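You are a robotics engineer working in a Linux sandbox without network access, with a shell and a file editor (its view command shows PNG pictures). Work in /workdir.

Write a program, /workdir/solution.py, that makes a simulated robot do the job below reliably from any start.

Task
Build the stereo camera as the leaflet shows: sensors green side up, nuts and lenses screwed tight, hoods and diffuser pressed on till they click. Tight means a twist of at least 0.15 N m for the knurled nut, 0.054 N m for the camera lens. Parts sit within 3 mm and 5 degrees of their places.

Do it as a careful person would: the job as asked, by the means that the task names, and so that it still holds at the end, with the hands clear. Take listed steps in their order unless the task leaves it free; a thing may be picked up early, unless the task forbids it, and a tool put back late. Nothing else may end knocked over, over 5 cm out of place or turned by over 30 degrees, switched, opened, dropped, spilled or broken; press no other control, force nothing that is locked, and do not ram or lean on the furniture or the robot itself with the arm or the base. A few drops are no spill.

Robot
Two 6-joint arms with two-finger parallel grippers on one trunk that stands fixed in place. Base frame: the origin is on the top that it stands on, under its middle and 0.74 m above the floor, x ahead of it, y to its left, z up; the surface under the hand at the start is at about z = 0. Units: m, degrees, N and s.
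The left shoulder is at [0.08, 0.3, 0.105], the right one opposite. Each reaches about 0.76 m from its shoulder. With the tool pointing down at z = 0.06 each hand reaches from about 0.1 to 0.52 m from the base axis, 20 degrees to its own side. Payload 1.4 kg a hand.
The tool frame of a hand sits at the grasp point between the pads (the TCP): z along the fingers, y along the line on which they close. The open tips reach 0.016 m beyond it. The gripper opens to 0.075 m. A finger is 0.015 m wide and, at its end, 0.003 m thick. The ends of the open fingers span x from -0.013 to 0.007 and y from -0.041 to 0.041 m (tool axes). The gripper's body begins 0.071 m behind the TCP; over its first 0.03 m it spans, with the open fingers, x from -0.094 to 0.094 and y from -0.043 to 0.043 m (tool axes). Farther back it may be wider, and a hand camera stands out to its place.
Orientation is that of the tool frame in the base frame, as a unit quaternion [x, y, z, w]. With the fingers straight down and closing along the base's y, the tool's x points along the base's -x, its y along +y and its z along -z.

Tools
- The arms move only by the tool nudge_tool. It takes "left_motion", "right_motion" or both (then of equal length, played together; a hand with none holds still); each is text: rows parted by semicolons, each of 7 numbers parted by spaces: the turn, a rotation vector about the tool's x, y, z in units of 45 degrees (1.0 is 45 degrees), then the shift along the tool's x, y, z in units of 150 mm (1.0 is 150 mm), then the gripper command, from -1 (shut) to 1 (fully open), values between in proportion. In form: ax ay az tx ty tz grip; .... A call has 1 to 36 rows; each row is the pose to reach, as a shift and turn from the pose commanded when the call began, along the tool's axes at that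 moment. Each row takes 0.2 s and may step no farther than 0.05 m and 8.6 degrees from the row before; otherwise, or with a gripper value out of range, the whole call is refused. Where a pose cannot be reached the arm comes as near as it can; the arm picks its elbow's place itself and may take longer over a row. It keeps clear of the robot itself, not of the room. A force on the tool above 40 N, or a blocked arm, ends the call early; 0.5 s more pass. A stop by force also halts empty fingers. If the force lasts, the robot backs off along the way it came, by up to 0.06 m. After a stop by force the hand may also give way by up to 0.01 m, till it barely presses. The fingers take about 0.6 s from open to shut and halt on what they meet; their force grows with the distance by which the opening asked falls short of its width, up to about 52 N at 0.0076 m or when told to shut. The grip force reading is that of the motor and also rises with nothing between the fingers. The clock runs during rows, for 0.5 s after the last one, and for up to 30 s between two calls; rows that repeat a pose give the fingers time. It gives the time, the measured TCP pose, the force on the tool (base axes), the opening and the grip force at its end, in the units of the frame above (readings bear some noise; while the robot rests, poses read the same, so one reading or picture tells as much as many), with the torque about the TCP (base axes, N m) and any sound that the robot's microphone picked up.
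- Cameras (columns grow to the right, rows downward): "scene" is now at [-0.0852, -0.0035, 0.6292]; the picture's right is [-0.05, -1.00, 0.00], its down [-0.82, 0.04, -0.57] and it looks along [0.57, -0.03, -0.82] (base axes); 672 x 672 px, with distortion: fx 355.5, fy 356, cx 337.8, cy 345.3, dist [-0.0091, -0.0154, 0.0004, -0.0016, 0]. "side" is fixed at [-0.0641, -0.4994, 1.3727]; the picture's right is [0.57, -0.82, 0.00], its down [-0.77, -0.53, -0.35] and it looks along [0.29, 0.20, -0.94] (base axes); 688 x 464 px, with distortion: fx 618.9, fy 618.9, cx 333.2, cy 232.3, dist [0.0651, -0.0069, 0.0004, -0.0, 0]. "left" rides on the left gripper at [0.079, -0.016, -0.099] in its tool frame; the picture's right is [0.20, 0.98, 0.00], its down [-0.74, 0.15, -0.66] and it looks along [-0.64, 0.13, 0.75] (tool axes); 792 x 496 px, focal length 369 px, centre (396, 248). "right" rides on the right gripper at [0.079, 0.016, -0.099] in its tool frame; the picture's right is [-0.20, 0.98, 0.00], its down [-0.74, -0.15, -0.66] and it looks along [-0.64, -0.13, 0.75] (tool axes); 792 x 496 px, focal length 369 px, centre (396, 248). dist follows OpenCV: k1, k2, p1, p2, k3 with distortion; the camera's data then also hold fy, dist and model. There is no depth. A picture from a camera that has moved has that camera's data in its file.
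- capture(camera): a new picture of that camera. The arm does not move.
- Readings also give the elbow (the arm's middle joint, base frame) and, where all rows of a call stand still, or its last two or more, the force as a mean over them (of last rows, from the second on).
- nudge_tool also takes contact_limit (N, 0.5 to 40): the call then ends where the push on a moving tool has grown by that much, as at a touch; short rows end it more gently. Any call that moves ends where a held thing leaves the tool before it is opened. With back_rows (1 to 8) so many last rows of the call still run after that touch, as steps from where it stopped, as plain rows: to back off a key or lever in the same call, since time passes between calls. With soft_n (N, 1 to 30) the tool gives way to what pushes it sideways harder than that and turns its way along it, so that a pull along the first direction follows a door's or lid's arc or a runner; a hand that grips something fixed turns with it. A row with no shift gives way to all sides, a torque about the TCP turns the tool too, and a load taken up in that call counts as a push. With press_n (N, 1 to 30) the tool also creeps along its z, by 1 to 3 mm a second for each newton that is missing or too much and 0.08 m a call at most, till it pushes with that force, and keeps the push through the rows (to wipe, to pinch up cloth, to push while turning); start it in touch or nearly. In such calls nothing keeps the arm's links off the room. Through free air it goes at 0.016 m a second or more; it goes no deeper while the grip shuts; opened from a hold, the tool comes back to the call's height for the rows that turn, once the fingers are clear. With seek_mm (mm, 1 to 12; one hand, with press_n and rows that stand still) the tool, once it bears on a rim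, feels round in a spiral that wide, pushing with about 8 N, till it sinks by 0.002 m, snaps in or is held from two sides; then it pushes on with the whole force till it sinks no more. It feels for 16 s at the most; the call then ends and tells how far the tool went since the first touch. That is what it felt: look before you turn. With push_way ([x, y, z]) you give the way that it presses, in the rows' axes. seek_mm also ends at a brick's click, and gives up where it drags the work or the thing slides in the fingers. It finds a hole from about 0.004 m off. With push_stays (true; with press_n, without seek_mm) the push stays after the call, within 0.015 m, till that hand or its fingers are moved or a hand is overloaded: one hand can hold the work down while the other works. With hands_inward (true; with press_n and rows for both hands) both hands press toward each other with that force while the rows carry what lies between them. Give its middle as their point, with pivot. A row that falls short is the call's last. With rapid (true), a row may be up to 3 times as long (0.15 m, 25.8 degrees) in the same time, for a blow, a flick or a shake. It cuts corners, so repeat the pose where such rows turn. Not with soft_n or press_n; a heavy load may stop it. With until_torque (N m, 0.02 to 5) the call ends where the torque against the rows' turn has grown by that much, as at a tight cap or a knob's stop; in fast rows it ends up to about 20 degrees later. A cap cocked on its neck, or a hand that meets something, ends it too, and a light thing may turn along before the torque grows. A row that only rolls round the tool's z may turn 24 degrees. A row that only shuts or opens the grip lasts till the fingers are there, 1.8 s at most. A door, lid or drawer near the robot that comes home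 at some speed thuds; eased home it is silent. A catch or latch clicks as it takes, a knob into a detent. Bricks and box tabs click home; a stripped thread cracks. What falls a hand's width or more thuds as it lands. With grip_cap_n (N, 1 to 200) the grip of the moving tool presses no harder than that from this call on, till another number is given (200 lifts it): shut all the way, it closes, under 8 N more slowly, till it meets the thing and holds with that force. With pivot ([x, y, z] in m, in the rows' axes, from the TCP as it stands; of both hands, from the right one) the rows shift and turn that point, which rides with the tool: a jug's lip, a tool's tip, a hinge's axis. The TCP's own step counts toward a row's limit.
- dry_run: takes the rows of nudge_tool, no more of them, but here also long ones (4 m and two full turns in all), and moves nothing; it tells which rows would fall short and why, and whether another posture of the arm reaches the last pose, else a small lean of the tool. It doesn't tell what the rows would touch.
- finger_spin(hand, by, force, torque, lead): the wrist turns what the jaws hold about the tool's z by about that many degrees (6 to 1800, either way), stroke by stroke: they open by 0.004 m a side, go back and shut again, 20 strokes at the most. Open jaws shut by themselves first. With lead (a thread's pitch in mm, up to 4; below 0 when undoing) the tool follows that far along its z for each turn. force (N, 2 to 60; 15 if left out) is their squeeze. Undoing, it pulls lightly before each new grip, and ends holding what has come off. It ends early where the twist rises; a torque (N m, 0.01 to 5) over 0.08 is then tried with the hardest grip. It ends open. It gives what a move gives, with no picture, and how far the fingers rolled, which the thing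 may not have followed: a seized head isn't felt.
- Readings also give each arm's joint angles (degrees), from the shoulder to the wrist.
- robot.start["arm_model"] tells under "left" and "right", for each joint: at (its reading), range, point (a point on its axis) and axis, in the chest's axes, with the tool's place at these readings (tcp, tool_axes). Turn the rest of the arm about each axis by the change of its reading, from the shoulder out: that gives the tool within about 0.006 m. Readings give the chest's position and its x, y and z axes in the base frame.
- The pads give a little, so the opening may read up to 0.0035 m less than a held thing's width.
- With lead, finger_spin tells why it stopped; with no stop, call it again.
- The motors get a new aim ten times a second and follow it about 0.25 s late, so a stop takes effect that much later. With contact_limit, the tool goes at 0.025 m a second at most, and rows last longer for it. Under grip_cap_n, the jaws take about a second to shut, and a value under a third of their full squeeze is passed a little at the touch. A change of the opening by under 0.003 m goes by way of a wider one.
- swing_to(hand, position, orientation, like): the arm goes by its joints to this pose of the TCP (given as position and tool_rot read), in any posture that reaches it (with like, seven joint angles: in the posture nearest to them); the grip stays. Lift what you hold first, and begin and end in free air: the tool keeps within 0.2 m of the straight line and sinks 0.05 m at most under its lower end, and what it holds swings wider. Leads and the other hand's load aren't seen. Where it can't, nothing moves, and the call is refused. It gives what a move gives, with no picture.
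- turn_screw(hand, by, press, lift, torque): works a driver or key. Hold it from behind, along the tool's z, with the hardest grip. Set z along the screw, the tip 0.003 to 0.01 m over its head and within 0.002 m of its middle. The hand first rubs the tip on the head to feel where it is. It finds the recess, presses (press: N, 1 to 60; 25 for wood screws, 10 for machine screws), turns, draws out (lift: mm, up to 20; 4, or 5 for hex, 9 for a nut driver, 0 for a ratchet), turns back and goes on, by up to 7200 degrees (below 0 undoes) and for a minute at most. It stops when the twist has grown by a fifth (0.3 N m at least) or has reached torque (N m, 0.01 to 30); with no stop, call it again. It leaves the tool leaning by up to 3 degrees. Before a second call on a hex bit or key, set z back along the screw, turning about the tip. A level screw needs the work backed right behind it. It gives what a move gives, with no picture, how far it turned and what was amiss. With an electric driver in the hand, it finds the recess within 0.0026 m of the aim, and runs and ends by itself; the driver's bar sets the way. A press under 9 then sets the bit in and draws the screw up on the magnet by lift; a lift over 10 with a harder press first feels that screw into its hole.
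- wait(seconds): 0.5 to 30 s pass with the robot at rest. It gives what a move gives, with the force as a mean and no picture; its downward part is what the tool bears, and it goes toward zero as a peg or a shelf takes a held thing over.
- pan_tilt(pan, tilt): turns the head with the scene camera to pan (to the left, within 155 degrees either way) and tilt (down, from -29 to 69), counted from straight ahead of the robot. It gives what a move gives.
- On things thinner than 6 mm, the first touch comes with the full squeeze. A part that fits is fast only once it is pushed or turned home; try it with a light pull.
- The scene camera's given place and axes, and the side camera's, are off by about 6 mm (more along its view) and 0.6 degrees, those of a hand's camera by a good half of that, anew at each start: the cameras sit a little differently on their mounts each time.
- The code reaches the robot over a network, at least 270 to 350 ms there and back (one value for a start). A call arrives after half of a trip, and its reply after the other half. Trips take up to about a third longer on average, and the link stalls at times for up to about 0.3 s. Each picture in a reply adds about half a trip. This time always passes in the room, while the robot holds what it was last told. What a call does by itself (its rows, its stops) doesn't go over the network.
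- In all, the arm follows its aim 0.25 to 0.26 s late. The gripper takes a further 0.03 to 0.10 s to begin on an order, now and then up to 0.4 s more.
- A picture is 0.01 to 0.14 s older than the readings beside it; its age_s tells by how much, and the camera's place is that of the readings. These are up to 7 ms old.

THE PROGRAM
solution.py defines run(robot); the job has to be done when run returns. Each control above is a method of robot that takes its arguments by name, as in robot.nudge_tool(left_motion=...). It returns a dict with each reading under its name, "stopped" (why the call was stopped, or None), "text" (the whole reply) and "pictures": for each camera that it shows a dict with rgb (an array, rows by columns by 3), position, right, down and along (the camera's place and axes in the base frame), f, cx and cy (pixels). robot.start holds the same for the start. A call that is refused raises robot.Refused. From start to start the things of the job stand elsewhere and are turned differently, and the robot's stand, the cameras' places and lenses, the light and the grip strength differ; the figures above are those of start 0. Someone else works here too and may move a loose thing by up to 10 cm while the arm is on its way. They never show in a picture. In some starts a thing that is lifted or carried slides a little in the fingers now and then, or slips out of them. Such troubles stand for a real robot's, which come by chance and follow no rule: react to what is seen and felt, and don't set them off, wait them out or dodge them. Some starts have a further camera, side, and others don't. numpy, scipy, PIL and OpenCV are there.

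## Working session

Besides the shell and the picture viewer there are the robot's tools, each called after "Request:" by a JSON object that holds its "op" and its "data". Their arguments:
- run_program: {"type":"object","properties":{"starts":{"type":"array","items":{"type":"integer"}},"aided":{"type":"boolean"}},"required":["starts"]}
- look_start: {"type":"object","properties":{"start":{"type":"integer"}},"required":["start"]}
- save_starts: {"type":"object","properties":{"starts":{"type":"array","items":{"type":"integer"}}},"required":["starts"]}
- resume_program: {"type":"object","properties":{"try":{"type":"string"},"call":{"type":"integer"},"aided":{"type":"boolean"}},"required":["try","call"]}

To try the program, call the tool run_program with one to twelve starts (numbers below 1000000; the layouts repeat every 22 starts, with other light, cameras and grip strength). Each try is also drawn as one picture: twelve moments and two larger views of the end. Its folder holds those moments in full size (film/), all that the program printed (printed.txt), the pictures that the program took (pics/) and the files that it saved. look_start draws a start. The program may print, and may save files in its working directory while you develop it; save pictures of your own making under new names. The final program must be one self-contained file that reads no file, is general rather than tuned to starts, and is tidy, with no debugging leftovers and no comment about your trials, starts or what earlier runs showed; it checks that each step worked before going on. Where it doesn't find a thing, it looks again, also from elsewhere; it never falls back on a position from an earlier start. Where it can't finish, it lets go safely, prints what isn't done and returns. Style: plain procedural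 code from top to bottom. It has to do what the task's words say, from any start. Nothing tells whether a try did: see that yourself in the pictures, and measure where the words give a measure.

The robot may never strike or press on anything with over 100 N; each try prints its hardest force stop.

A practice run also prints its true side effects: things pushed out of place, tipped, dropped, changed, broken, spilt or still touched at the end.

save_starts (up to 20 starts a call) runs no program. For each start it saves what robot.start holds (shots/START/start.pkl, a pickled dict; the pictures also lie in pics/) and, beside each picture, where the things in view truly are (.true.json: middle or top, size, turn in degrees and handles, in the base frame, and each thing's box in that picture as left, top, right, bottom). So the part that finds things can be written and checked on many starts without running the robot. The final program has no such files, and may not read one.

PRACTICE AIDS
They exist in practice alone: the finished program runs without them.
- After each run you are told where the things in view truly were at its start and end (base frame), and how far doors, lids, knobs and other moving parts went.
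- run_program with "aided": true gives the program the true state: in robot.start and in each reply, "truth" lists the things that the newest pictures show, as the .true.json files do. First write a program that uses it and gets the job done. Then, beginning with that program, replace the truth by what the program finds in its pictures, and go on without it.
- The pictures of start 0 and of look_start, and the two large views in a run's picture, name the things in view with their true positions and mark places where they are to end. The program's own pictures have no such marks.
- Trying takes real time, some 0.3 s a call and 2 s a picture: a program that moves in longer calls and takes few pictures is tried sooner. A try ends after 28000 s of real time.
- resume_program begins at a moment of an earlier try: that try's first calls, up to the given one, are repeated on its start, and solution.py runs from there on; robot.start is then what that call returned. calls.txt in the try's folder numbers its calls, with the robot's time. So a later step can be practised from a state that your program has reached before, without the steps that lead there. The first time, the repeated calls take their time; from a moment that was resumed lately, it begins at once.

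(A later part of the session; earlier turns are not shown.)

View /workdir/runs/057_start317/film.png

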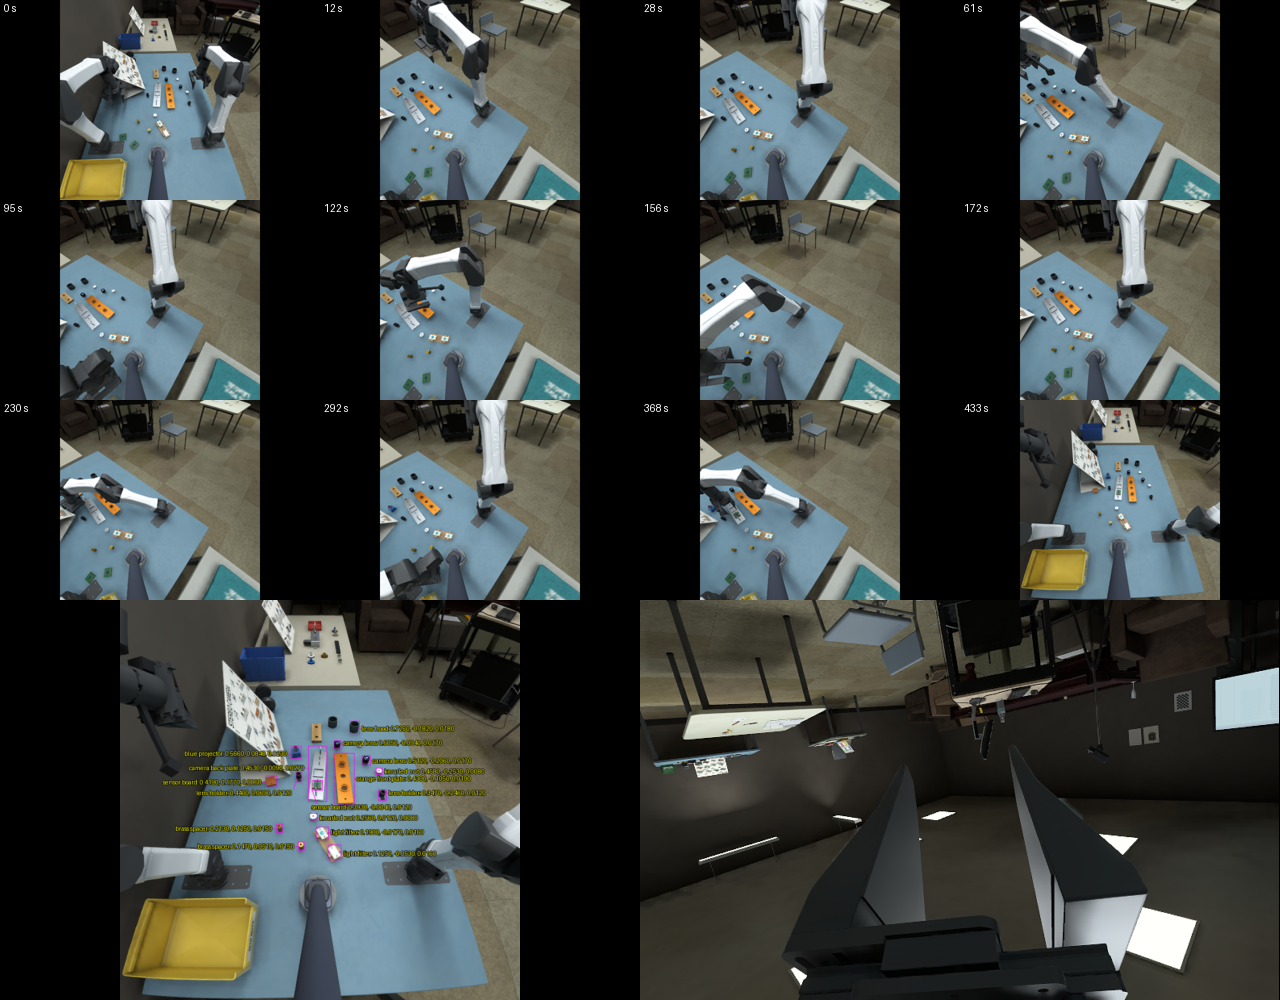

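View /workdir/runs/057_start316/film.png

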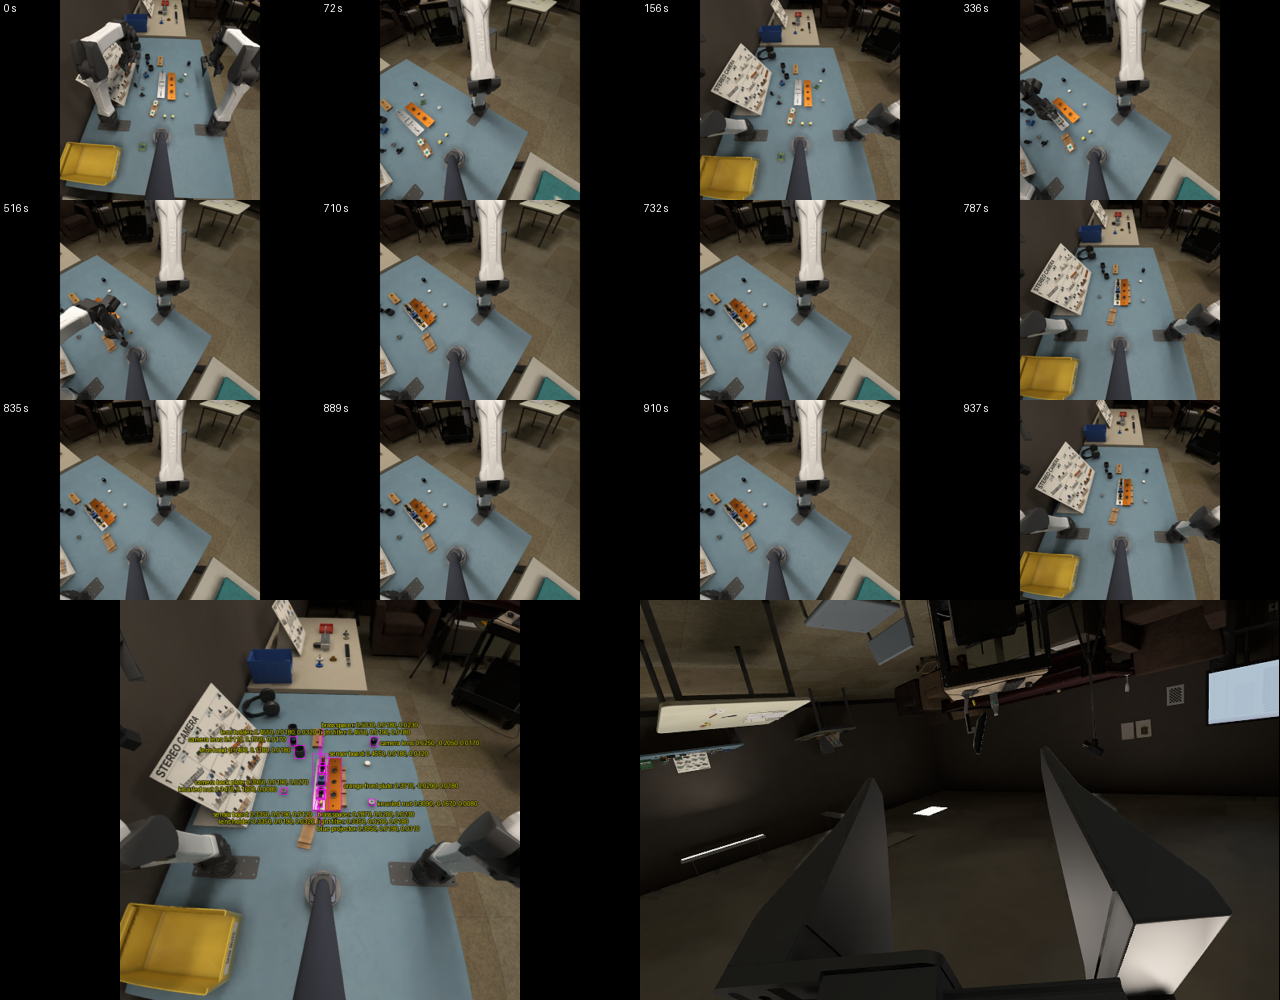

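View /workdir/runs/057_start312/film.png

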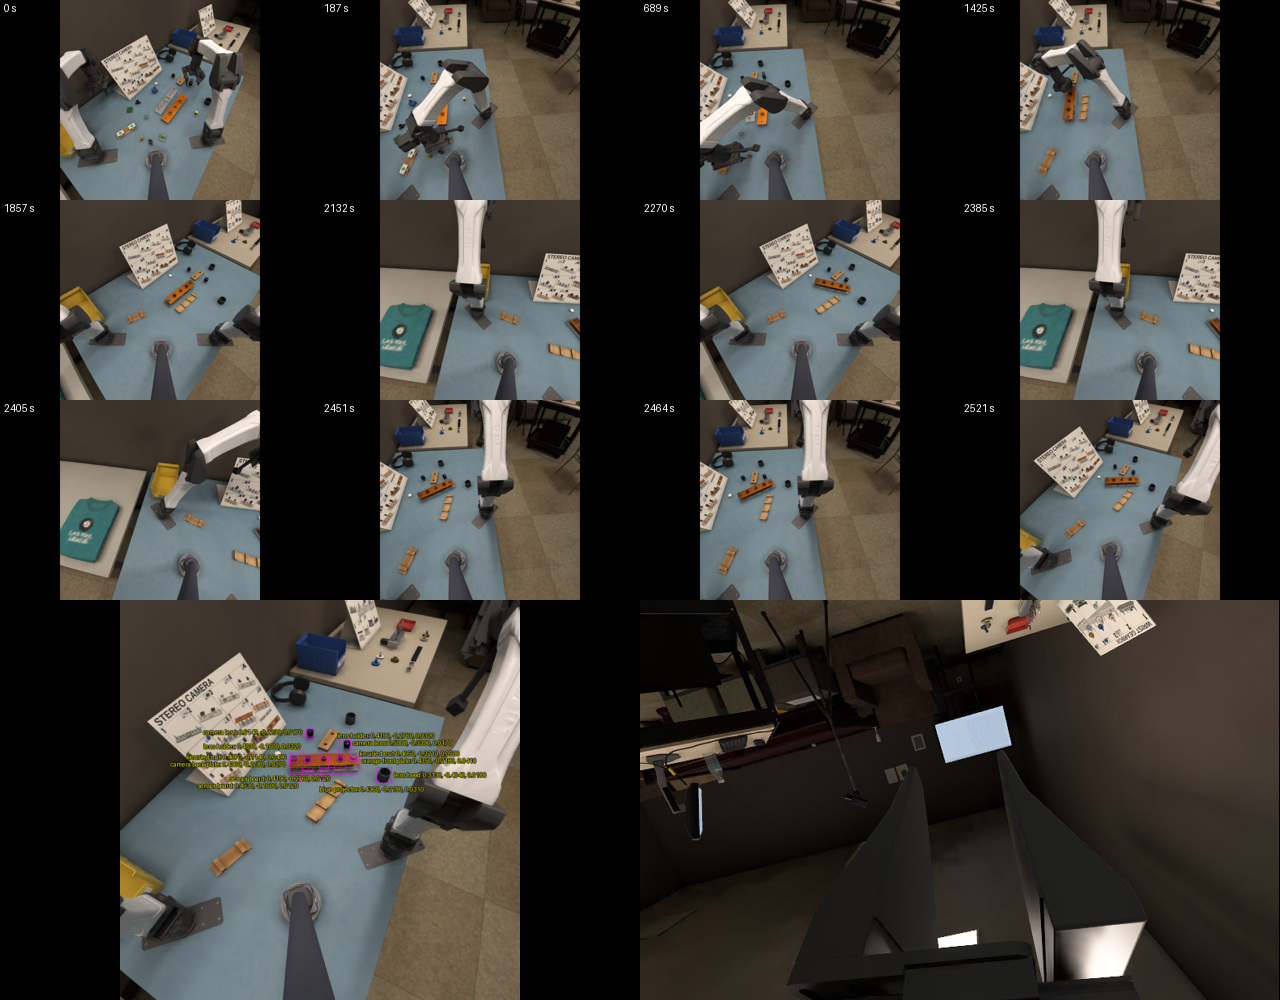

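```bash
cd /workdir && ls src; wc -l src/*; grep -n "^def " src/*.py | awk -F: '{printf "%s:%s:%s; ", $1,$2,$3}' | sed 's/src\///g; s/def //g' | cut -c1-12000
```

```text
a_base.py
b_parts.py
c_edges.py
d_motion.py
e_views.py
f_detect.py
g_space.py
h_survey.py
hb_stray.py
i_plan.py
j_handle.py
k_leaflet.py
l_build.py
   221 src/a_base.py
   110 src/b_parts.py
   206 src/c_edges.py
   116 src/d_motion.py
   136 src/e_views.py
   251 src/f_detect.py
   255 src/g_space.py
   261 src/h_survey.py
   208 src/hb_stray.py
   206 src/i_plan.py
   136 src/j_handle.py
   134 src/k_leaflet.py
   310 src/l_build.py
  2550 total
a_base.py:31:pose(x=0.0, y=0.0, z=0.0, yaw=0.0); a_base.py:36:frame(rotation, position); a_base.py:42:inverse(T); a_base.py:46:turn(vector); a_base.py:50:about(axis, angle); a_base.py:59:twist(v); a_base.py:64:untwist(T); a_base.py:68:apply(T, points); a_base.py:72:yaw_of(T); a_base.py:76:wrap(angle, period=2 * np.pi); a_base.py:80:length(v); a_base.py:84:apart(A, B); a_base.py:90:raised(T, height); a_base.py:105:arm_base(hand); a_base.py:109:chain(hand, q); a_base.py:121:joints_for(hand, T); a_base.py:138:slack(q); a_base.py:143:gravity_load(hand, q); a_base.py:153:true_chain(arm, q, load); a_base.py:161:error_at(arm, reading); a_base.py:167:true_pose(arm, reading); a_base.py:171:reading_for(arm, T); a_base.py:179:joints_at(arm, T); a_base.py:184:tool_down(x, y, z, yaw, pitch=0.0); a_base.py:189:beads(a, b, count, radius); a_base.py:193:arm_balls(hand, q); a_base.py:201:hand_balls(hand, opening); a_base.py:208:robot_balls(hand, q, on_hand); b_parts.py:29:box(x, y, z0, z1, half_x, half_y, top, side=None); b_parts.py:33:rod(x, y, z0, z1, radius, top, side=None); b_parts.py:37:disc(x, z, radius, colour); b_parts.py:41:square(z, half, colour); b_parts.py:45:kind_of(name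, colour, shape, rest=0.0, period=None); b_parts.py:82:step_of(name, places, home, entry, tip, holds, fix=None, stop=0.0, fit=None, tight=None, squeeze=None, leeway=3.0); b_parts.py:109:shifted(shape, x, z); c_edges.py:10:project(view, points); c_edges.py:17:place_camera(view, T); c_edges.py:21:on_level(view, pixels, z); c_edges.py:29:segment(a, b, step); c_edges.py:36:outline(shape, eye, step); c_edges.py:58:hidden(shape, eye, points, grow=-0.15); c_edges.py:79:in_picture(view, pixels); c_edges.py:87:with_normals(view, T, edges); c_edges.py:93:visible_edges(view, shape, T, others=(), spacing=4.0); c_edges.py:106:nearest_edges(view, pixels, normals, reach); c_edges.py:125:pixel_slopes(view, T, points); c_edges.py:135:best_shift(view, pixels, normals, reach); c_edges.py:156:fit_edges(view, edges_at, T, sigma, search=0, reaches=(4, 3, 2, 2, 1.5)); c_edges.py:183:fit_shape(view, shape, T, sigma, others=(), **options); c_edges.py:187:finger_points(opening, side); c_edges.py:191:finger_edges(view, opening, T); c_edges.py:197:gripper_mask(view, tool, opening); d_motion.py:5:note(world, reply); d_motion.py:18:tool_pose(arm); d_motion.py:22:straight(A, B, step=40.0, angle=7.5 * DEG); d_motion.py:31:motion(arm, commands); d_motion.py:41:admits(world, arm, commands); d_motion.py:49:play(world, arm, commands, opening=None, step=40.0, **options); d_motion.py:72:play_through(world, arm, commands, **options); d_motion.py:77:follow(world, arm, poses, **options); d_motion.py:82:settle(world, arm, goal, within=0.6, tries=3); d_motion.py:94:set_opening(world, arm, opening, **options); d_motion.py:98:take_aim(world, arm, T); d_motion.py:105:leaned(hand, T, angle); d_motion.py:111:within_reach(arm, T); e_views.py:5:given_pose(picture); e_views.py:10:camera_motion(shot); e_views.py:23:refresh(view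); e_views.py:33:develop(photo); e_views.py:41:look(world, owner); e_views.py:58:add_sighting(world, view, thing, T); e_views.py:68:calibrate(world, rounds=3); e_views.py:108:calibrate_mount(arm, view); e_views.py:120:new_world(robot); f_detect.py:11:tones_of(rgb); f_detect.py:17:table_tone(tones, expected=None); f_detect.py:29:likeness(tones, colour); f_detect.py:40:to_cells(xy); f_detect.py:44:from_above(view, image, z=0.0, step=1); f_detect.py:55:fill_hull(image, pixels, value); f_detect.py:60:rim(e, z, grow=0.0); f_detect.py:67:corners_of(e, grow=0.0); f_detect.py:71:heights_spanned(kind, T); f_detect.py:77:painted(view, shape, T, size); f_detect.py:89:match_colours(view, kind, poses, reach, clutter=0.0); f_detect.py:127:seeds_of(view, kind); f_detect.py:141:table_sigma(kind, place=4.0, height=0.5); f_detect.py:146:detect(view, kinds, around=None); f_detect.py:166:overlap(kind, T, other, U); f_detect.py:174:sample(view, image, points); f_detect.py:180:find_wall(views, corners); f_detect.py:191:find_leaflet(views, wall); f_detect.py:223:fill_solid(view, mask, corners); f_detect.py:232:astray(thing); f_detect.py:237:cover(world, view); g_space.py:12:finger_cloud(); g_space.py:27:hull_of(arm, opening, load=None); g_space.py:35:new_map(value=0.0); g_space.py:39:map_at(image, points); g_space.py:44:map_points(mask, step=1); g_space.py:48:widened(image, margin); g_space.py:52:without_slivers(image, width); g_space.py:56:carve(world, view); g_space.py:70:map_room(world, views); g_space.py:85:heights_of(placed); g_space.py:94:obstacles(world, without=None, idle=False); g_space.py:112:in_room(arm, q, hull); g_space.py:118:lack_of_height(space, arm, balls); g_space.py:124:depths_in(space, arm, balls, tight=False); g_space.py:133:self_gap(space, arm, q, hull); g_space.py:140:intrusion(space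, arm, q, hull, tight=False); g_space.py:146:ladder(space, arm, T, hull, way=UP); g_space.py:163:rise(world, space, arm, way=UP); g_space.py:170:by_joints(hand, stations, step); g_space.py:180:low_routes(space, arm, start, goal, hull); g_space.py:197:high_routes(hand, start, goal); g_space.py:212:routes(space, arm, goal, hull); g_space.py:230:travel(world, space, arm, goal, opening=None, then=()); g_space.py:249:park(world, arm, bearings=OUTWARD, lean=-18); h_survey.py:5:known(world, kind); h_survey.py:10:forget(world, things); h_survey.py:14:miss(world, kind, T, trusted=True); h_survey.py:21:give_up(world, thing); h_survey.py:26:grounded(view, one, thing); h_survey.py:33:facing_like(kind, T, yaw); h_survey.py:39:pair_up(world, view, found, doubt); h_survey.py:63:take_note(world, view, one); h_survey.py:81:find_plate(world, view, kind, doubt); h_survey.py:100:shows_table(view, thing); h_survey.py:108:on_work(world, view, one); h_survey.py:115:observe(world, view, around=None, doubts=(12,)); h_survey.py:142:head_views(world, pans=(0, 50, -50)); h_survey.py:151:look_round(world, pans=(0, 50, -50)); h_survey.py:156:look_at_room(world); h_survey.py:165:look_behind_arms(world); h_survey.py:178:in_sight(world, eye, places); h_survey.py:184:look_from_aside(world, arm, targets, taken); h_survey.py:209:calibrate_arm(world, arm); h_survey.py:229:look_into_shadows(world, arm); h_survey.py:243:survey(world); hb_stray.py:5:part_sigma(kind, place, angle); hb_stray.py:9:the_work(world); hb_stray.py:14:resting_on(view, kind, T, height); hb_stray.py:20:levelled(kind, T); hb_stray.py:27:refit(world, view, thing, search); hb_stray.py:39:attitudes(kind); hb_stray.py:48:edges_shown(view, kind, T, others); hb_stray.py:59:holds_up(world, view, thing); hb_stray.py:69:without_known(world, view,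 kind); hb_stray.py:83:likelihood(view, masked, kind, T, others); hb_stray.py:89:fit_stray(world, view, masked, kind, seed); hb_stray.py:110:fit_seated(world, view, step, place); hb_stray.py:127:find_stray(world, view, kind, place); hb_stray.py:143:look_at(world, arm, place, taken); hb_stray.py:161:make_way(world, arm); hb_stray.py:168:look_near(world, gone); hb_stray.py:183:look_for(world, kind); i_plan.py:12:grip_at(point, tip, yaw, pitch); i_plan.py:18:turns_of(kind); i_plan.py:22:strain(space, arm, poses, hull); i_plan.py:38:way_in(T, top); i_plan.py:44:way_to(T, load); i_plan.py:51:seat_of(world, step, place); i_plan.py:58:best_seat(world, space, arm, step, place, load); i_plan.py:68:grips(world, step, pitch, rest, off=0.0); i_plan.py:77:odd_grips(world, step, pitches); i_plan.py:89:best_pick(space, arm, thing, load, cost, direct=False); i_plan.py:102:plan_pick(world, step, place); i_plan.py:137:lies_for(load); i_plan.py:149:resting_grip(arm, load, lie); i_plan.py:160:can_right(world, space, kind, T); i_plan.py:167:plan_drop(world, space, arm, load, lie); i_plan.py:189:plan_strokes(world, space, step, place); j_handle.py:5:go_over(world, arm, poses, opening=None, way=UP); j_handle.py:17:confirm(world, arm, thing); j_handle.py:27:approach(world, step, place); j_handle.py:46:take_up(world, arm, load, thing, T); j_handle.py:71:pick(world, step, place); j_handle.py:91:let_go(world, arm, way=UP); j_handle.py:98:find_load(arm, view); j_handle.py:115:set_down(world, arm); k_leaflet.py:5:props_of(world); k_leaflet.py:12:find_in_shadow(world, view, kind); k_leaflet.py:22:look_under(world, arm, taken); k_leaflet.py:35:pinches(thing, out, pitches, offs); k_leaflet.py:49:plan_pull(world, thing, choices, shift); k_leaflet.py:74:pull(world, thing, plan, lift); k_leaflet.py:98:draw_out(world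, thing); k_leaflet.py:111:draw_near(world, thing); k_leaflet.py:124:free_leaflet(world); l_build.py:5:find_work(world, view, others=()); l_build.py:21:tool_over(arm, seat, height); l_build.py:26:offset_from(arm, seat); l_build.py:31:lower(world, arm, seat, height, step); l_build.py:35:line_up(world, arm, step, place); l_build.py:63:likeliest_spot(touches, sunk, sight, rise_by); l_build.py:77:find_way_in(world, arm, step, seat, sag); l_build.py:100:slide_home(world, arm, step, seat); l_build.py:118:in_seat(world, view, step, place, T); l_build.py:126:press_home(world, arm, step, seat); l_build.py:138:start_thread(world, arm, step, seat); l_build.py:151:insert(world, arm, step, place); l_build.py:167:seen_in_seat(world, arm, step, place, heights); l_build.py:181:stroke(world, arm, step, tool_at, span, near_home); l_build.py:195:screw_in(world, step, place); l_build.py:224:mark_built(world, step, place); l_build.py:236:build_in(world, step, place); l_build.py:255:recover(world, setbacks); l_build.py:274:stand_down(world); l_build.py:287:run(robot); 
```

```bash
cd /workdir && for s in 312 313 318 320; do echo == $s; grep -n "finger_spin\|pan_tilt" runs/057_start$s/calls.txt | awk '{printf "%s@%s:%s ", $1,$2,substr($4,1,3)}' | sed 's/[0-9]*://' | cut -c1-2500; echo; done; ls dev
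```

```text
== 312
1@1.4:pan 3:3@3.8:pan 5:5@6.8:pan 15:15@23.2:pan 17:17@25.7:pan 19:19@28.7:pan 23:23@47.2:pan 29:29@62.1:pan 71:71@157.7:pan 73:73@160.1:pan 75:75@163.3:pan 526:526@877.3:pan 528:528@879.8:pan 530:530@882.8:pan 924:924@1532.4:pan 926:926@1534.8:pan 928:928@1537.9:pan 1174:1174@1856.4:pan 1176:1176@1858.8:pan 1178:1178@1861.8:pan 1299:1299@2034.8:pan 1301:1301@2037.3:pan 1303:1303@2040.3:pan 1332:1332@2129.7:pan 1334:1334@2132.1:pan 1336:1336@2135.1:pan 1346:1346@2169.4:pan 1348:1348@2172.0:pan 1350:1350@2175.0:pan 1377:1377@2238.3:pan 1379:1379@2240.8:pan 1381:1381@2243.7:pan 1388:1388@2269.7:pan 1390:1390@2272.2:pan 1392:1392@2275.2:pan 1434:1434@2382.5:pan 1436:1436@2385.0:pan 1438:1438@2387.4:pan 1440:1440@2391.0:pan 1442:1442@2393.5:pan 1446:1446@2404.7:pan 1452:1452@2417.5:pan 1462:1462@2444.7:pan 1464:1464@2447.1:pan 1466:1466@2450.2:pan 1468:1468@2455.4:pan 1470:1470@2457.8:pan 1472:1472@2460.2:pan 1474:1474@2463.9:pan 1476:1476@2466.3:pan 1480:1480@2477.7:pan 1486:1486@2490.7:pan 1498:1498@2520.8:pan 

== 313
1@1.4:pan 3:3@3.8:pan 5:5@6.9:pan 15:15@22.7:pan 17:17@25.1:pan 19:19@28.2:pan 23:23@48.1:pan 29:29@63.0:pan 71:71@158.6:pan 73:73@161.0:pan 75:75@164.0:pan 576:576@983.9:pan 578:578@986.3:pan 580:580@989.3:pan 818:818@1419.2:pan 820:820@1421.6:pan 822:822@1424.1:pan 824:824@1427.6:pan 826:826@1430.0:pan 831:831@1441.3:pan 837:837@1454.2:pan 1077:1077@1862.4:pan 

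== 318
1@1.6:pan 3:3@4.2:pan 5:5@7.3:pan 15:15@24.1:pan 17:17@26.7:pan 19:19@29.8:pan 23:23@51.9:pan 29:29@67.3:pan 71:71@171.0:pan 73:73@173.5:pan 75:75@176.7:pan 1004:1004@1844.6:pan 

== 320
1@1.4:pan 3:3@3.8:pan 5:5@6.7:pan 15:15@23.0:pan 17:17@25.4:pan 19:19@28.3:pan 23:23@47.4:pan 29:29@62.2:pan 71:71@154.2:pan 73:73@156.6:pan 75:75@159.5:pan 802:802@1414.8:pan 804:804@1417.1:pan 806:806@1419.6:pan 808:808@1423.1:pan 810:810@1425.5:pan 1263:1263@2222.5:pan 

__pycache__
ba0.pkl
ba0.py
ba1.pkl
body.npy
build.py
core.py
drops.py
dv.py
e1.pkl
e1.py
e2.py
e3.py
e4.py
e5.py
ed.py
fit0.py
gm.py
ims.pkl
kin.py
last.sh
lg.sh
lib0.py
lint.py
mat.pkl
mat.py
montage.py
off.py
sh.py
sheet.py
sm.sh
solution_042.py
solution_057.py
stub.py
stub_drops.py
sv.py
t_308.py
t_308b.py
t_308c.py
t_308d.py
t_a.py
t_all.py
t_body.py
t_body2.py
t_body3.py
t_body4.py
t_body5.py
t_body6.py
t_det.py
t_f.py
t_fp.py
t_hard.py
t_hood.py
t_l9.py
t_l9b.py
t_l9c.py
t_l9d.py
t_l9e.py
t_l9f.py
t_l9g.py
t_l9h.py
t_l9i.py
t_leaf.py
t_leaf2.py
t_leaf3.py
t_lens.py
t_lies.py
t_m.py
t_map.py
t_p.py
t_pin.py
t_pl.py
t_plan.py
t_prof.py
t_q.py
t_q2.py
t_r.py
t_ref.py
t_s.py
t_s2.py
t_s3.py
t_seat.py
t_seat2.py
t_stat.py
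t_tail.py
t_tail2.py
t_tail3.py
t_tail4.py
t_tone.py
t_v.py
t_wall.py
t_wrapcheck.py
t_z.py
tm.py
truth.py
wrap.py
x1.py
x10.py
x11.py
x12.py
x13.py
x2.py
x3.py
x4.py
x5.py
x6.py
x7.py
x8.py
x9.py
```

```bash
cd /workdir && cat src/l_build.py src/j_handle.py
```

```text
# ---------------------------------------------------------------- building parts in

def find_work(world, view, others=()):
    """The work's pose as a hand's camera sees it from close by."""
    guess, fits = seat_of(world, STEPS[0], 0) @ pose(z=-STEPS[0].home), []
    for shift, search_by in (((0, 0, 0), 10), ((0, 0, 0), 0), ((-3, 0, 0), 0), ((3, 0, 0), 0), ((0, 0, 0), 30)):
        fits.append(fit_shape(view, world.work_kind.shape, guess @ pose(*shift),
                              (4, 4, 1.5, 0.5 * DEG, 0.5 * DEG, 1.5 * DEG), others, search=search_by))
        if fits[-1][1] > 0.8:
            break
    T, support, _ = max(fits, key=lambda fit: fit[1])
    if support < 0.5:
        raise Setback("the work is not where it was")
    known(world, world.work_kind)[0].spot = Record(pose=pose(*T[:2, 3], 0, yaw_of(T)))
    world.work_yaw = yaw_of(T)
    return T


def tool_over(arm, seat, height):
    """The tool's pose that holds its part at a height over a seat."""
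    return raised(seat, height) @ inverse(arm.load.pose)


def offset_from(arm, seat):
    """Where the held part is, counted from a seat."""
    return (tool_pose(arm) @ arm.load.pose - seat)[:3, 3]


def lower(world, arm, seat, height, step):
    play(world, arm, [reading_for(arm, tool_over(arm, seat, height))], step=step)


def line_up(world, arm, step, place):
    """Brings the held part over its seat; returns the pose that it is to have, and how far the arm sags."""
    def measure():
        view = look(world, arm)
        return find_work(world, view, [(step.kind.shape, find_load(arm, view))]) @ pose(place, 0, step.home) @ turned

    for _ in range(3):
        space, held = obstacles(world), arm.load.pose
        cost, turned = best_seat(world, space, arm, step, place, arm.load)
        if cost > 8:
            set_down(world, arm)
            raise NoWay("the part cannot go in as it is held")
        seat = seat_of(world, step, place) @ turned
        first = tool_over(arm, seat, step.lift + 9)
        if step.kind.radius > 50:
            first = min((pose(*aside * seat[:3, 1] + 7 * UP) @ first for aside in (-50, 50)),
                        key=lambda T: strain(space, arm, [T], hull_of(arm, arm.opening)))
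        follow(world, arm, go_over(world, arm, [tool_over(arm, seat, 0), first]), step=8)
        sag, seat = max(0, (arm.command - arm.reading)[2, 3]), measure()
        if np.less(apart(held, arm.load.pose), (2.5, 5 * DEG)).all():
            break
    if step.kind.radius > 50:
        follow(world, arm, [tool_over(arm, seat, step.lift + 9 + sag)], step=8)
        return seat, sag
    follow(world, arm, [tool_over(arm, seat, step.rim + 4 + sag)], step=1.5)
    return measure(), sag


def likeliest_spot(touches, sunk, sight, rise_by):
    """Where the seat most likely is, after touches at which the part sank or did not.

    A picture errs most along its line of sight, and by how much shows in the height at which the work is met.
    """
    grid = np.dstack(np.meshgrid(*[np.arange(-6, 6.1, 0.2)] * 2))
    off = grid - np.clip(0.7 * sight[:2] * rise_by / min(sight[2], -0.5), -2, 2)
    chance = (1 + (length(off) ** 2 - (off @ sight[:2]) ** 2 * 1.2) / 2.5) ** -2.5
    for touch, has_sunk in zip(touches, sunk):
        near = np.exp(-(length(grid - touch[:2]) / 0.8) ** 4)
        chance *= near + 0.001 if has_sunk else 1 - 0.9 * near
    return grid.reshape(-1, 2)[cv2.GaussianBlur(chance, (0, 0), 2).argmax()]


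def find_way_in(world, arm, step, seat, sag):
    """Touches down on one spot after another till the held part sinks in; returns the seat as felt."""
    sight = (seat - tool_pose(arm) @ arm.mount)[:3, 3]
    touches, spot, trim = [], np.zeros(2), np.zeros(2)
    for count in range(16):
        waggle = (count > 4) * (count % 3 - 1) * 0.6 / step.kind.radius if step.kind.period else 0
        wanted = pose(*spot) @ seat @ pose(yaw=waggle)
        aim = pose(*trim) @ wanted
        follow(world, arm, [tool_over(arm, aim, step.rim + 2.5 + sag)], step=1.5)
        settle(world, arm, tool_over(arm, wanted, step.rim + 2.5), within=0.5)
        lower(world, arm, aim, step.rim - 8, 1)
        touches.append(offset_from(arm, seat))
        heights = np.array(touches)[:, 2]
        rim_height = np.percentile(heights, 75)
        sunk = heights < max(rim_height - 1.8, step.rim - 2.7, (step.rim + step.stop) / 2 - 0.5)
        if sunk[-1] or world.clicked:
            return pose(*touches[-1][:2] - spot, np.clip(heights.max() - step.rim, 0, 3)) @ aim
        lower(world, arm, aim, step.rim + 6 + sag, 4)
        trim = np.clip(trim + 0.5 * (spot - touches[-1][:2]), -4, 4)
        spot = likeliest_spot(touches, sunk, sight / length(sight), rim_height - step.rim)
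    raise Setback(f"the {step.kind.name} found no way in")


def slide_home(world, arm, step, seat):
    """Slides the held part down as far as it goes by itself; where it catches, it is eased from side to side."""
    for count in range(14):
        aim = pose(*(count % 7 > 0) * 3 * about(2, 137 * DEG * count)[:2, 0]) @ seat
        if count % 7:
            lower(world, arm, aim, offset_from(arm, seat)[2] + 6, 3)
        lower(world, arm, aim, step.stop - 6, 3)
        if offset_from(arm, seat)[2] < step.stop + 2.5 or world.clicked:
            return pose(*offset_from(arm, seat)[:2]) @ seat if count else seat
        if count % 7 == 6:
            play(world, arm, [arm.command] * 2, press_n=3, seek_mm=3, push_way=list(-arm.command[2, :3]))
            take_aim(world, arm, arm.reading)
            if length(offset_from(arm, seat)[:2]) > 5:
                break
            seat = pose(*offset_from(arm, seat)[:2]) @ seat
    raise Setback(f"the {step.kind.name} stuck on its way in")


def in_seat(world, view, step, place, T):
    """Whether a part that shows at T is in its seat. Pictures tell less along the line of sight."""
    seat = find_work(world, view, [(step.kind.shape, T)]) @ pose(place, 0, step.home + step.stop)
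    off, sight = (T - seat)[:3, 3], (T - view.pose)[:3, 3]
    return (length(np.cross(off, sight)) / length(sight) < 3.3 and length(off) < 7
            and apart(facing_like(step.kind, T, yaw_of(seat)), seat)[1] < 9 * DEG)


def press_home(world, arm, step, seat):
    """Presses the held part down till it clicks. A hood's ends look alike, but only one of them catches."""
    for depth in (8, 12, 17, 24):
        if not world.clicked:
            lower(world, arm, seat, -depth, 1.5)
    is_down = offset_from(arm, seat)[2] < 1.8
    lower(world, arm, seat, -1, 4)
    if not world.clicked:
        arm.load.upside_down = is_down and step.kind.name == "hood"
        raise Setback(f"the {step.kind.name} did not click")


def start_thread(world, arm, step, seat):
    """Gives the held part a first turn, pressing lightly, so that its thread takes."""
    space, hull = obstacles(world), hull_of(arm, arm.load.width + ROOM)
    poses = []
    for angle in np.arange(7.5, 121, 7.5) * DEG:
        T = tool_over(arm, seat @ pose(yaw=-angle), step.stop)
        if strain(space, arm, [T], hull) == np.inf:
            break
        poses.append(reading_for(arm, raised(T, -4)))
    if poses:
        play(world, arm, poses + [raised(poses[-1], 3)])


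def insert(world, arm, step, place):
    """Puts the held part in its seat and lets go of it."""
    world.clicked = False
    seat = slide_home(world, arm, step, find_way_in(world, arm, step, *line_up(world, arm, step, place)))
    if step.fix == "click":
        press_home(world, arm, step, seat)
    else:
        view = look(world, arm)
        if not in_seat(world, view, step, place, find_load(arm, view)):
            raise Setback(f"the {step.kind.name} went down beside its seat")
    if step.fix == "screw":
        start_thread(world, arm, step, seat)
    world.placed = True
    let_go(world, arm)


def seen_in_seat(world, arm, step, place, heights):
    """Looks at a part in its seat; returns the seat's pose and the part's height over it."""
    view, home = look(world, arm), pose(place, 0, step.home)
    seat = find_work(world, view, [(step.kind.shape, raised(seat_of(world, step, place), np.mean(heights)))]) @ home
    sigma = (0.3, 0.3, 3, 0.3 * DEG, 0.3 * DEG, DEG if step.kind.period else 1e-3)
    others = [(world.work_kind.shape, seat @ inverse(home))]
    T, support, _ = max((fit_shape(view, step.kind.shape, raised(seat, z), sigma, others) for z in heights),
                        key=lambda fit: fit[1])
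    if support < 0.35:
        world.placed, world.lost = False, Record(kind=step.kind, pose=seat)
        raise Setback(f"the {step.kind.name} is not in its seat")
    return seat, (inverse(seat) @ T)[2, 3]


def stroke(world, arm, step, tool_at, span, near_home):
    """Turns the gripped part by up to span; returns how far it did, and whether the part has come tight."""
    angles = np.linspace(0, span, 2 + int(span / ((7.5 if near_home else 15) * DEG)))[1:]
    if play(world, arm, [reading_for(arm, tool_at(angle)) for angle in angles],
            until_torque=step.tight / 2, rapid=not near_home):
        return span, arm.torque[2] >= step.tight
    turned = min(np.linspace(0, span, 200), key=lambda angle: apart(tool_at(angle), tool_pose(arm))[1])
    for turned in np.arange(turned, min(turned + 36 * DEG, span + 3 * DEG), 3 * DEG):
        follow(world, arm, [tool_at(turned)] * 3)
        if arm.torque[2] >= step.tight:
            return turned, True
    return turned, False


def screw_in(world, step, place):
    """Turns a part that sits on its thread down, stroke by stroke, till it is tight."""
    plan = plan_strokes(world, obstacles(world, idle=True), step, place)
    arm, seat, height = plan.arm, seat_of(world, step, place), step.stop

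    def tool_at(angle):
        return raised(seat, height) @ pose(yaw=plan.start - angle) @ inverse(plan.load.pose)

    over = raised(tool_at(0), step.kind.height - step.tip + 5)
    follow(world, arm, go_over(world, arm, [tool_at(0), over], plan.load.width + ROOM), step=10)
    seat, height = seen_in_seat(world, arm, step, place, np.arange(0, step.stop + 3, 2))
    follow(world, arm, [tool_at(0)], step=4)
    for _ in range(int(12 * 2 * np.pi / plan.span)):
        seat, height = seen_in_seat(world, arm, step, place, height + np.array([-1.5, 0, 1]))
        follow(world, arm, [tool_at(0)], step=2)
        settle(world, arm, tool_at(0), within=1.5)
        set_opening(world, arm, 0, grip_cap_n=step.squeeze)
        if arm.opening < plan.load.width - 6:
            set_opening(world, arm, plan.load.width + ROOM)
            raise Setback(f"the fingers missed the {step.kind.name}")
        turned, tight = stroke(world, arm, step, tool_at, plan.span, height < 1.8)
        set_opening(world, arm, plan.load.width + ROOM)
        if tight and seen_in_seat(world, arm, step, place, (-1, 0, 1))[1] < 1:
            return
        back = np.linspace(turned, 0, 2 + int(turned / (18 * DEG)))[1:]
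        follow(world, arm, [tool_at(angle) for angle in back], rapid=True)
    raise Setback(f"the {step.kind.name} did not come tight")


def mark_built(world, step, place):
    """Adds a part to the model of the work."""
    before = world.work_kind
    colour = "orange" if step.kind.name == "front plate" else before.colour
    shape = before.shape + shifted(step.kind.shape, place, step.home)
    world.work_kind = kind_of(before.name, colour, shape, period=np.pi)
    for work in known(world, before):
        work.kind = world.work_kind
    world.placed, world.clicked, world.failed = False, False, []
    world.to_do.pop(0)


def build_in(world, step, place):
    """Fetches a part, puts it in its place and makes it fast."""
    while not (world.placed or world.clicked):
        holding = [arm for arm in world.arms.values() if arm.load]
        if holding:
            insert(world, holding[0], step, place)
            if step.fix != "screw":
                seen_in_seat(world, holding[0], step, place, (0, 2))
        else:
            plan = pick(world, step, place)
            if plan.arm.load and not plan.direct:
                set_down(world, plan.arm)
    if step.fix == "screw":
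        screw_in(world, step, place)
    mark_built(world, step, place)


# ---------------------------------------------------------------- the job

def recover(world, setbacks):
    """Looks for a part that was lost, or else at the whole table. A part is tried once more as it is held."""
    lost, world.lost = world.lost, None
    for arm in world.arms.values():
        if arm.load and (world.placed or world.clicked):
            let_go(world, arm)
        elif arm.load and setbacks < 2 and known(world, world.work_kind):
            return
        elif arm.load:
            set_down(world, arm)
    if lost and not world.clicked:
        miss(world, lost.kind, lost.pose)
        if look_near(world, world.missed[-1]):
            return
    for arm in world.arms.values():
        park(world, arm)
    look_round(world)


def stand_down(world):
    """Sets down what a hand still holds, parks the arms and turns the head to the work."""
    for arm in world.arms.values():
        with suppress(Setback, world.robot.Refused):
            if arm.load:
                set_down(world, arm)
    for arm in world.arms.values():
        with suppress(Setback, world.robot.Refused):
            park(world, arm)
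    for work in known(world, world.work_kind):
        world.robot.pan_tilt(pan=np.arctan2(work.spot.pose[1, 3], work.spot.pose[0, 3]) / DEG, tilt=58)


def run(robot):
    """Surveys the table, then builds the parts in, in the leaflet's order; a step that fails is tried again."""
    world, setbacks, upset = new_world(robot), 0, False
    while world.to_do and setbacks < 10:
        world.aim = None
        try:
            if not world.surveyed:
                survey(world)
                free_leaflet(world)
            elif upset:
                recover(world, setbacks)
            build_in(world, *world.to_do[0])
            setbacks, upset = 0, False
        except (Setback, robot.Refused) as setback:
            print(f"Setback with the {world.to_do[0][0].kind.name}: {setback}")
            upset = not isinstance(setback, NoWay) or bool(world.lost)
            setbacks += 1 if upset else 0.2
            if world.aim and not world.lost:
                world.failed.append(world.aim)
    stand_down(world)
    if world.to_do:
        print("Not done:", ", ".join(step.kind.name for step, _ in world.to_do))
    else:
        print("The camera is built.")


# ---------------------------------------------------------------- taking and leaving parts

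def go_over(world, arm, poses, opening=None, way=UP):
    """Brings the hand to free air over poses, the innermost first; returns the way down to the outermost."""
    world.aim = arm, poses[0]
    make_way(world, arm)
    space = obstacles(world)
    down = ladder(space, arm, poses[-1], hull_of(arm, opening or arm.opening, arm.load), way)[::-1]
    if not down:
        raise NoWay("the place is out of reach")
    travel(world, space, arm, joints_at(arm, down[0]), opening, then=down[::4] + poses[::-1])
    return down[::-2][::-1]


def confirm(world, arm, thing):
    """Looks at a part from close by; if it is gone, and no other one is in sight, looks whether it has toppled."""
    view, place = look(world, arm), thing.spot.pose[:3, 3]
    observe(world, Record(**vars(view)), around=(place, 150))
    if thing.shot is not view.shot and any(thing is other for other in world.things):
        holds_up(world, view, thing)
    if not any(other.shot is view.shot for other in known(world, thing.kind)):
        find_stray(world, view, thing.kind, place)


def approach(world, step, place):
    """Goes to a part and looks, till a plan holds on the spot; returns that plan and the poses down to it."""
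    plan = None
    for _ in range(6):
        for kind in (world.work_kind, step.kind):
            if not known(world, kind):
                look_for(world, kind)
        last, plan = plan, plan_pick(world, step, place)
        if plan.cost == np.inf:
            draw_near(world, plan.thing)
            plan = None
            continue
        down = go_over(world, plan.arm, plan.poses, plan.load.width + ROOM, -plan.poses[0][:3, 2])
        if last and last.arm is plan.arm and last.thing is plan.thing:
            return plan, down
        confirm(world, plan.arm, plan.thing)
    raise Setback(f"no {step.kind.name} was where it seemed to be")


def take_up(world, arm, load, thing, T):
    """Grips a thing that lies at T as load tells, and lifts it. For a thin one, the fingertips touch down."""
    kind, (grip, middle, clear) = load.kind, way_to(T, load)
    grip = raised(grip, -2.3 * (kind.height < 5))
    follow(world, arm, [clear], step=6)
    settle(world, arm, clear, within=1.5)
    follow(world, arm, [middle, grip @ pose(z=-4)], step=6)
    follow(world, arm, [grip], step=1.5)
    settle(world, arm, grip, within=1.0)
    set_opening(world, arm, 0, grip_cap_n=200)
    view, support = look(world, arm), 0
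    if abs(arm.opening - load.width + 1.5) < 3.5:
        sigma = part_sigma(kind, 2, (5 if astray(thing) else 0.7) * DEG)
        T, support, _ = fit_shape(view, kind.shape, T, sigma, search=6)
    if support < 0.45:
        set_opening(world, arm, max(arm.opening, load.width) + ROOM)
        raise Setback(f"the fingers did not shut on the {kind.name} as they should")
    arm.load = Record(kind=kind, width=load.width, pose=inverse(view.tool) @ T, support=support, upside_down=False)
    forget(world, [thing] + [other for other in known(world, kind) if apart(other.spot.pose, T)[0] < 15])
    np.minimum(world.heights, kind.rest, out=world.heights, where=widened(heights_of([(kind.shape, T)]), 6) > 0)
    follow(world, arm, [raised(grip, 10)], step=4)
    upward = grip[2, 2] < -0.9 or map_at(heights_of(the_work(world)), T[:3, 3]) > 0
    rise(world, obstacles(world), arm, UP if upward else -grip[:3, 2])


def pick(world, step, place):
    """Takes a part up, unless it has fallen into its seat; returns the plan by which it did."""
    plan, down = approach(world, step, place)
    arm, thing = plan.arm, plan.thing
    follow(world, arm, down, step=12)
    view = look(world, arm)
    T, support = refit(world, view, thing, 10)
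    if support < 0.45:
        thing.trust -= 0.2
        if thing.trust < 0.6:
            find_stray(world, view, step.kind, T[:3, 3])
        raise Setback(f"the {step.kind.name} is not clear from close by")
    if (step.fix != "click" and apart(T, seat_of(world, step, place))[0] < 15 and in_seat(world, view, step, place, T)):
        forget(world, [thing])
        world.placed = True
    else:
        take_up(world, arm, plan.load, thing, T @ plan.turned)
    return plan


def let_go(world, arm, way=UP):
    """Opens the fingers and takes the hand out."""
    width, arm.load = arm.load.width, None
    set_opening(world, arm, width + ROOM)
    rise(world, obstacles(world), arm, way)


def find_load(arm, view):
    """Measures how the part sits in the fingers; it may have slid."""
    load, T = arm.load, view.tool @ arm.load.pose
    best = fit_shape(view, load.kind.shape, T, part_sigma(load.kind, 1, DEG), search=6)
    if best[1] < 0.85 * load.support:
        fits = [fit_shape(view, load.kind.shape, T, part_sigma(load.kind, 0.5, 0.5 * DEG))]
        for slide, tilt in itertools.product((0, 4, 8, 12), (0, -8, 8, -18, 18)):
            slid = pose(z=-slide) @ view.tool @ twist((0, 0, 0, 0, tilt * DEG, 0)) @ load.pose
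            fits.append(fit_shape(view, load.kind.shape, slid, part_sigma(load.kind, 3, 4 * DEG), search=10))
        for fit in fits:
            best = fit if fit[1] > best[1] + 0.03 else best
    if best[1] < 0.6 * load.support:
        return T
    load.pose = inverse(view.tool) @ best[0]
    return best[0]


def set_down(world, arm):
    """Sets the held part down on the table."""
    for _ in range(3):
        held = arm.load.pose
        for lie in lies_for(arm.load):
            poses = plan_drop(world, obstacles(world), arm, arm.load, lie)
            if poses:
                break
        else:
            raise Setback("there is no room to set the part down")
        down = go_over(world, arm, [poses[0], raised(poses[0], 10)])
        find_load(arm, look(world, arm))
        if np.less(apart(held, arm.load.pose), (2.5, 5 * DEG)).all():
            break
    follow(world, arm, down, step=10)
    follow(world, arm, [raised(poses[0], 2), raised(poses[0], -4)], step=2)
    T = tool_pose(arm) @ arm.load.pose @ inverse(lie)
    T = pose(*T[:2, 3], 0, yaw_of(T)) @ lie
    if arm.load.upside_down:
        T = T @ twist((0, 0, arm.load.kind.height, np.pi, 0, 0))
    world.things.append(Record(kind=arm.load.kind, spot=Record(pose=T), trust=1.0, shot=None))
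    let_go(world, arm, -poses[0][:3, 2])
```

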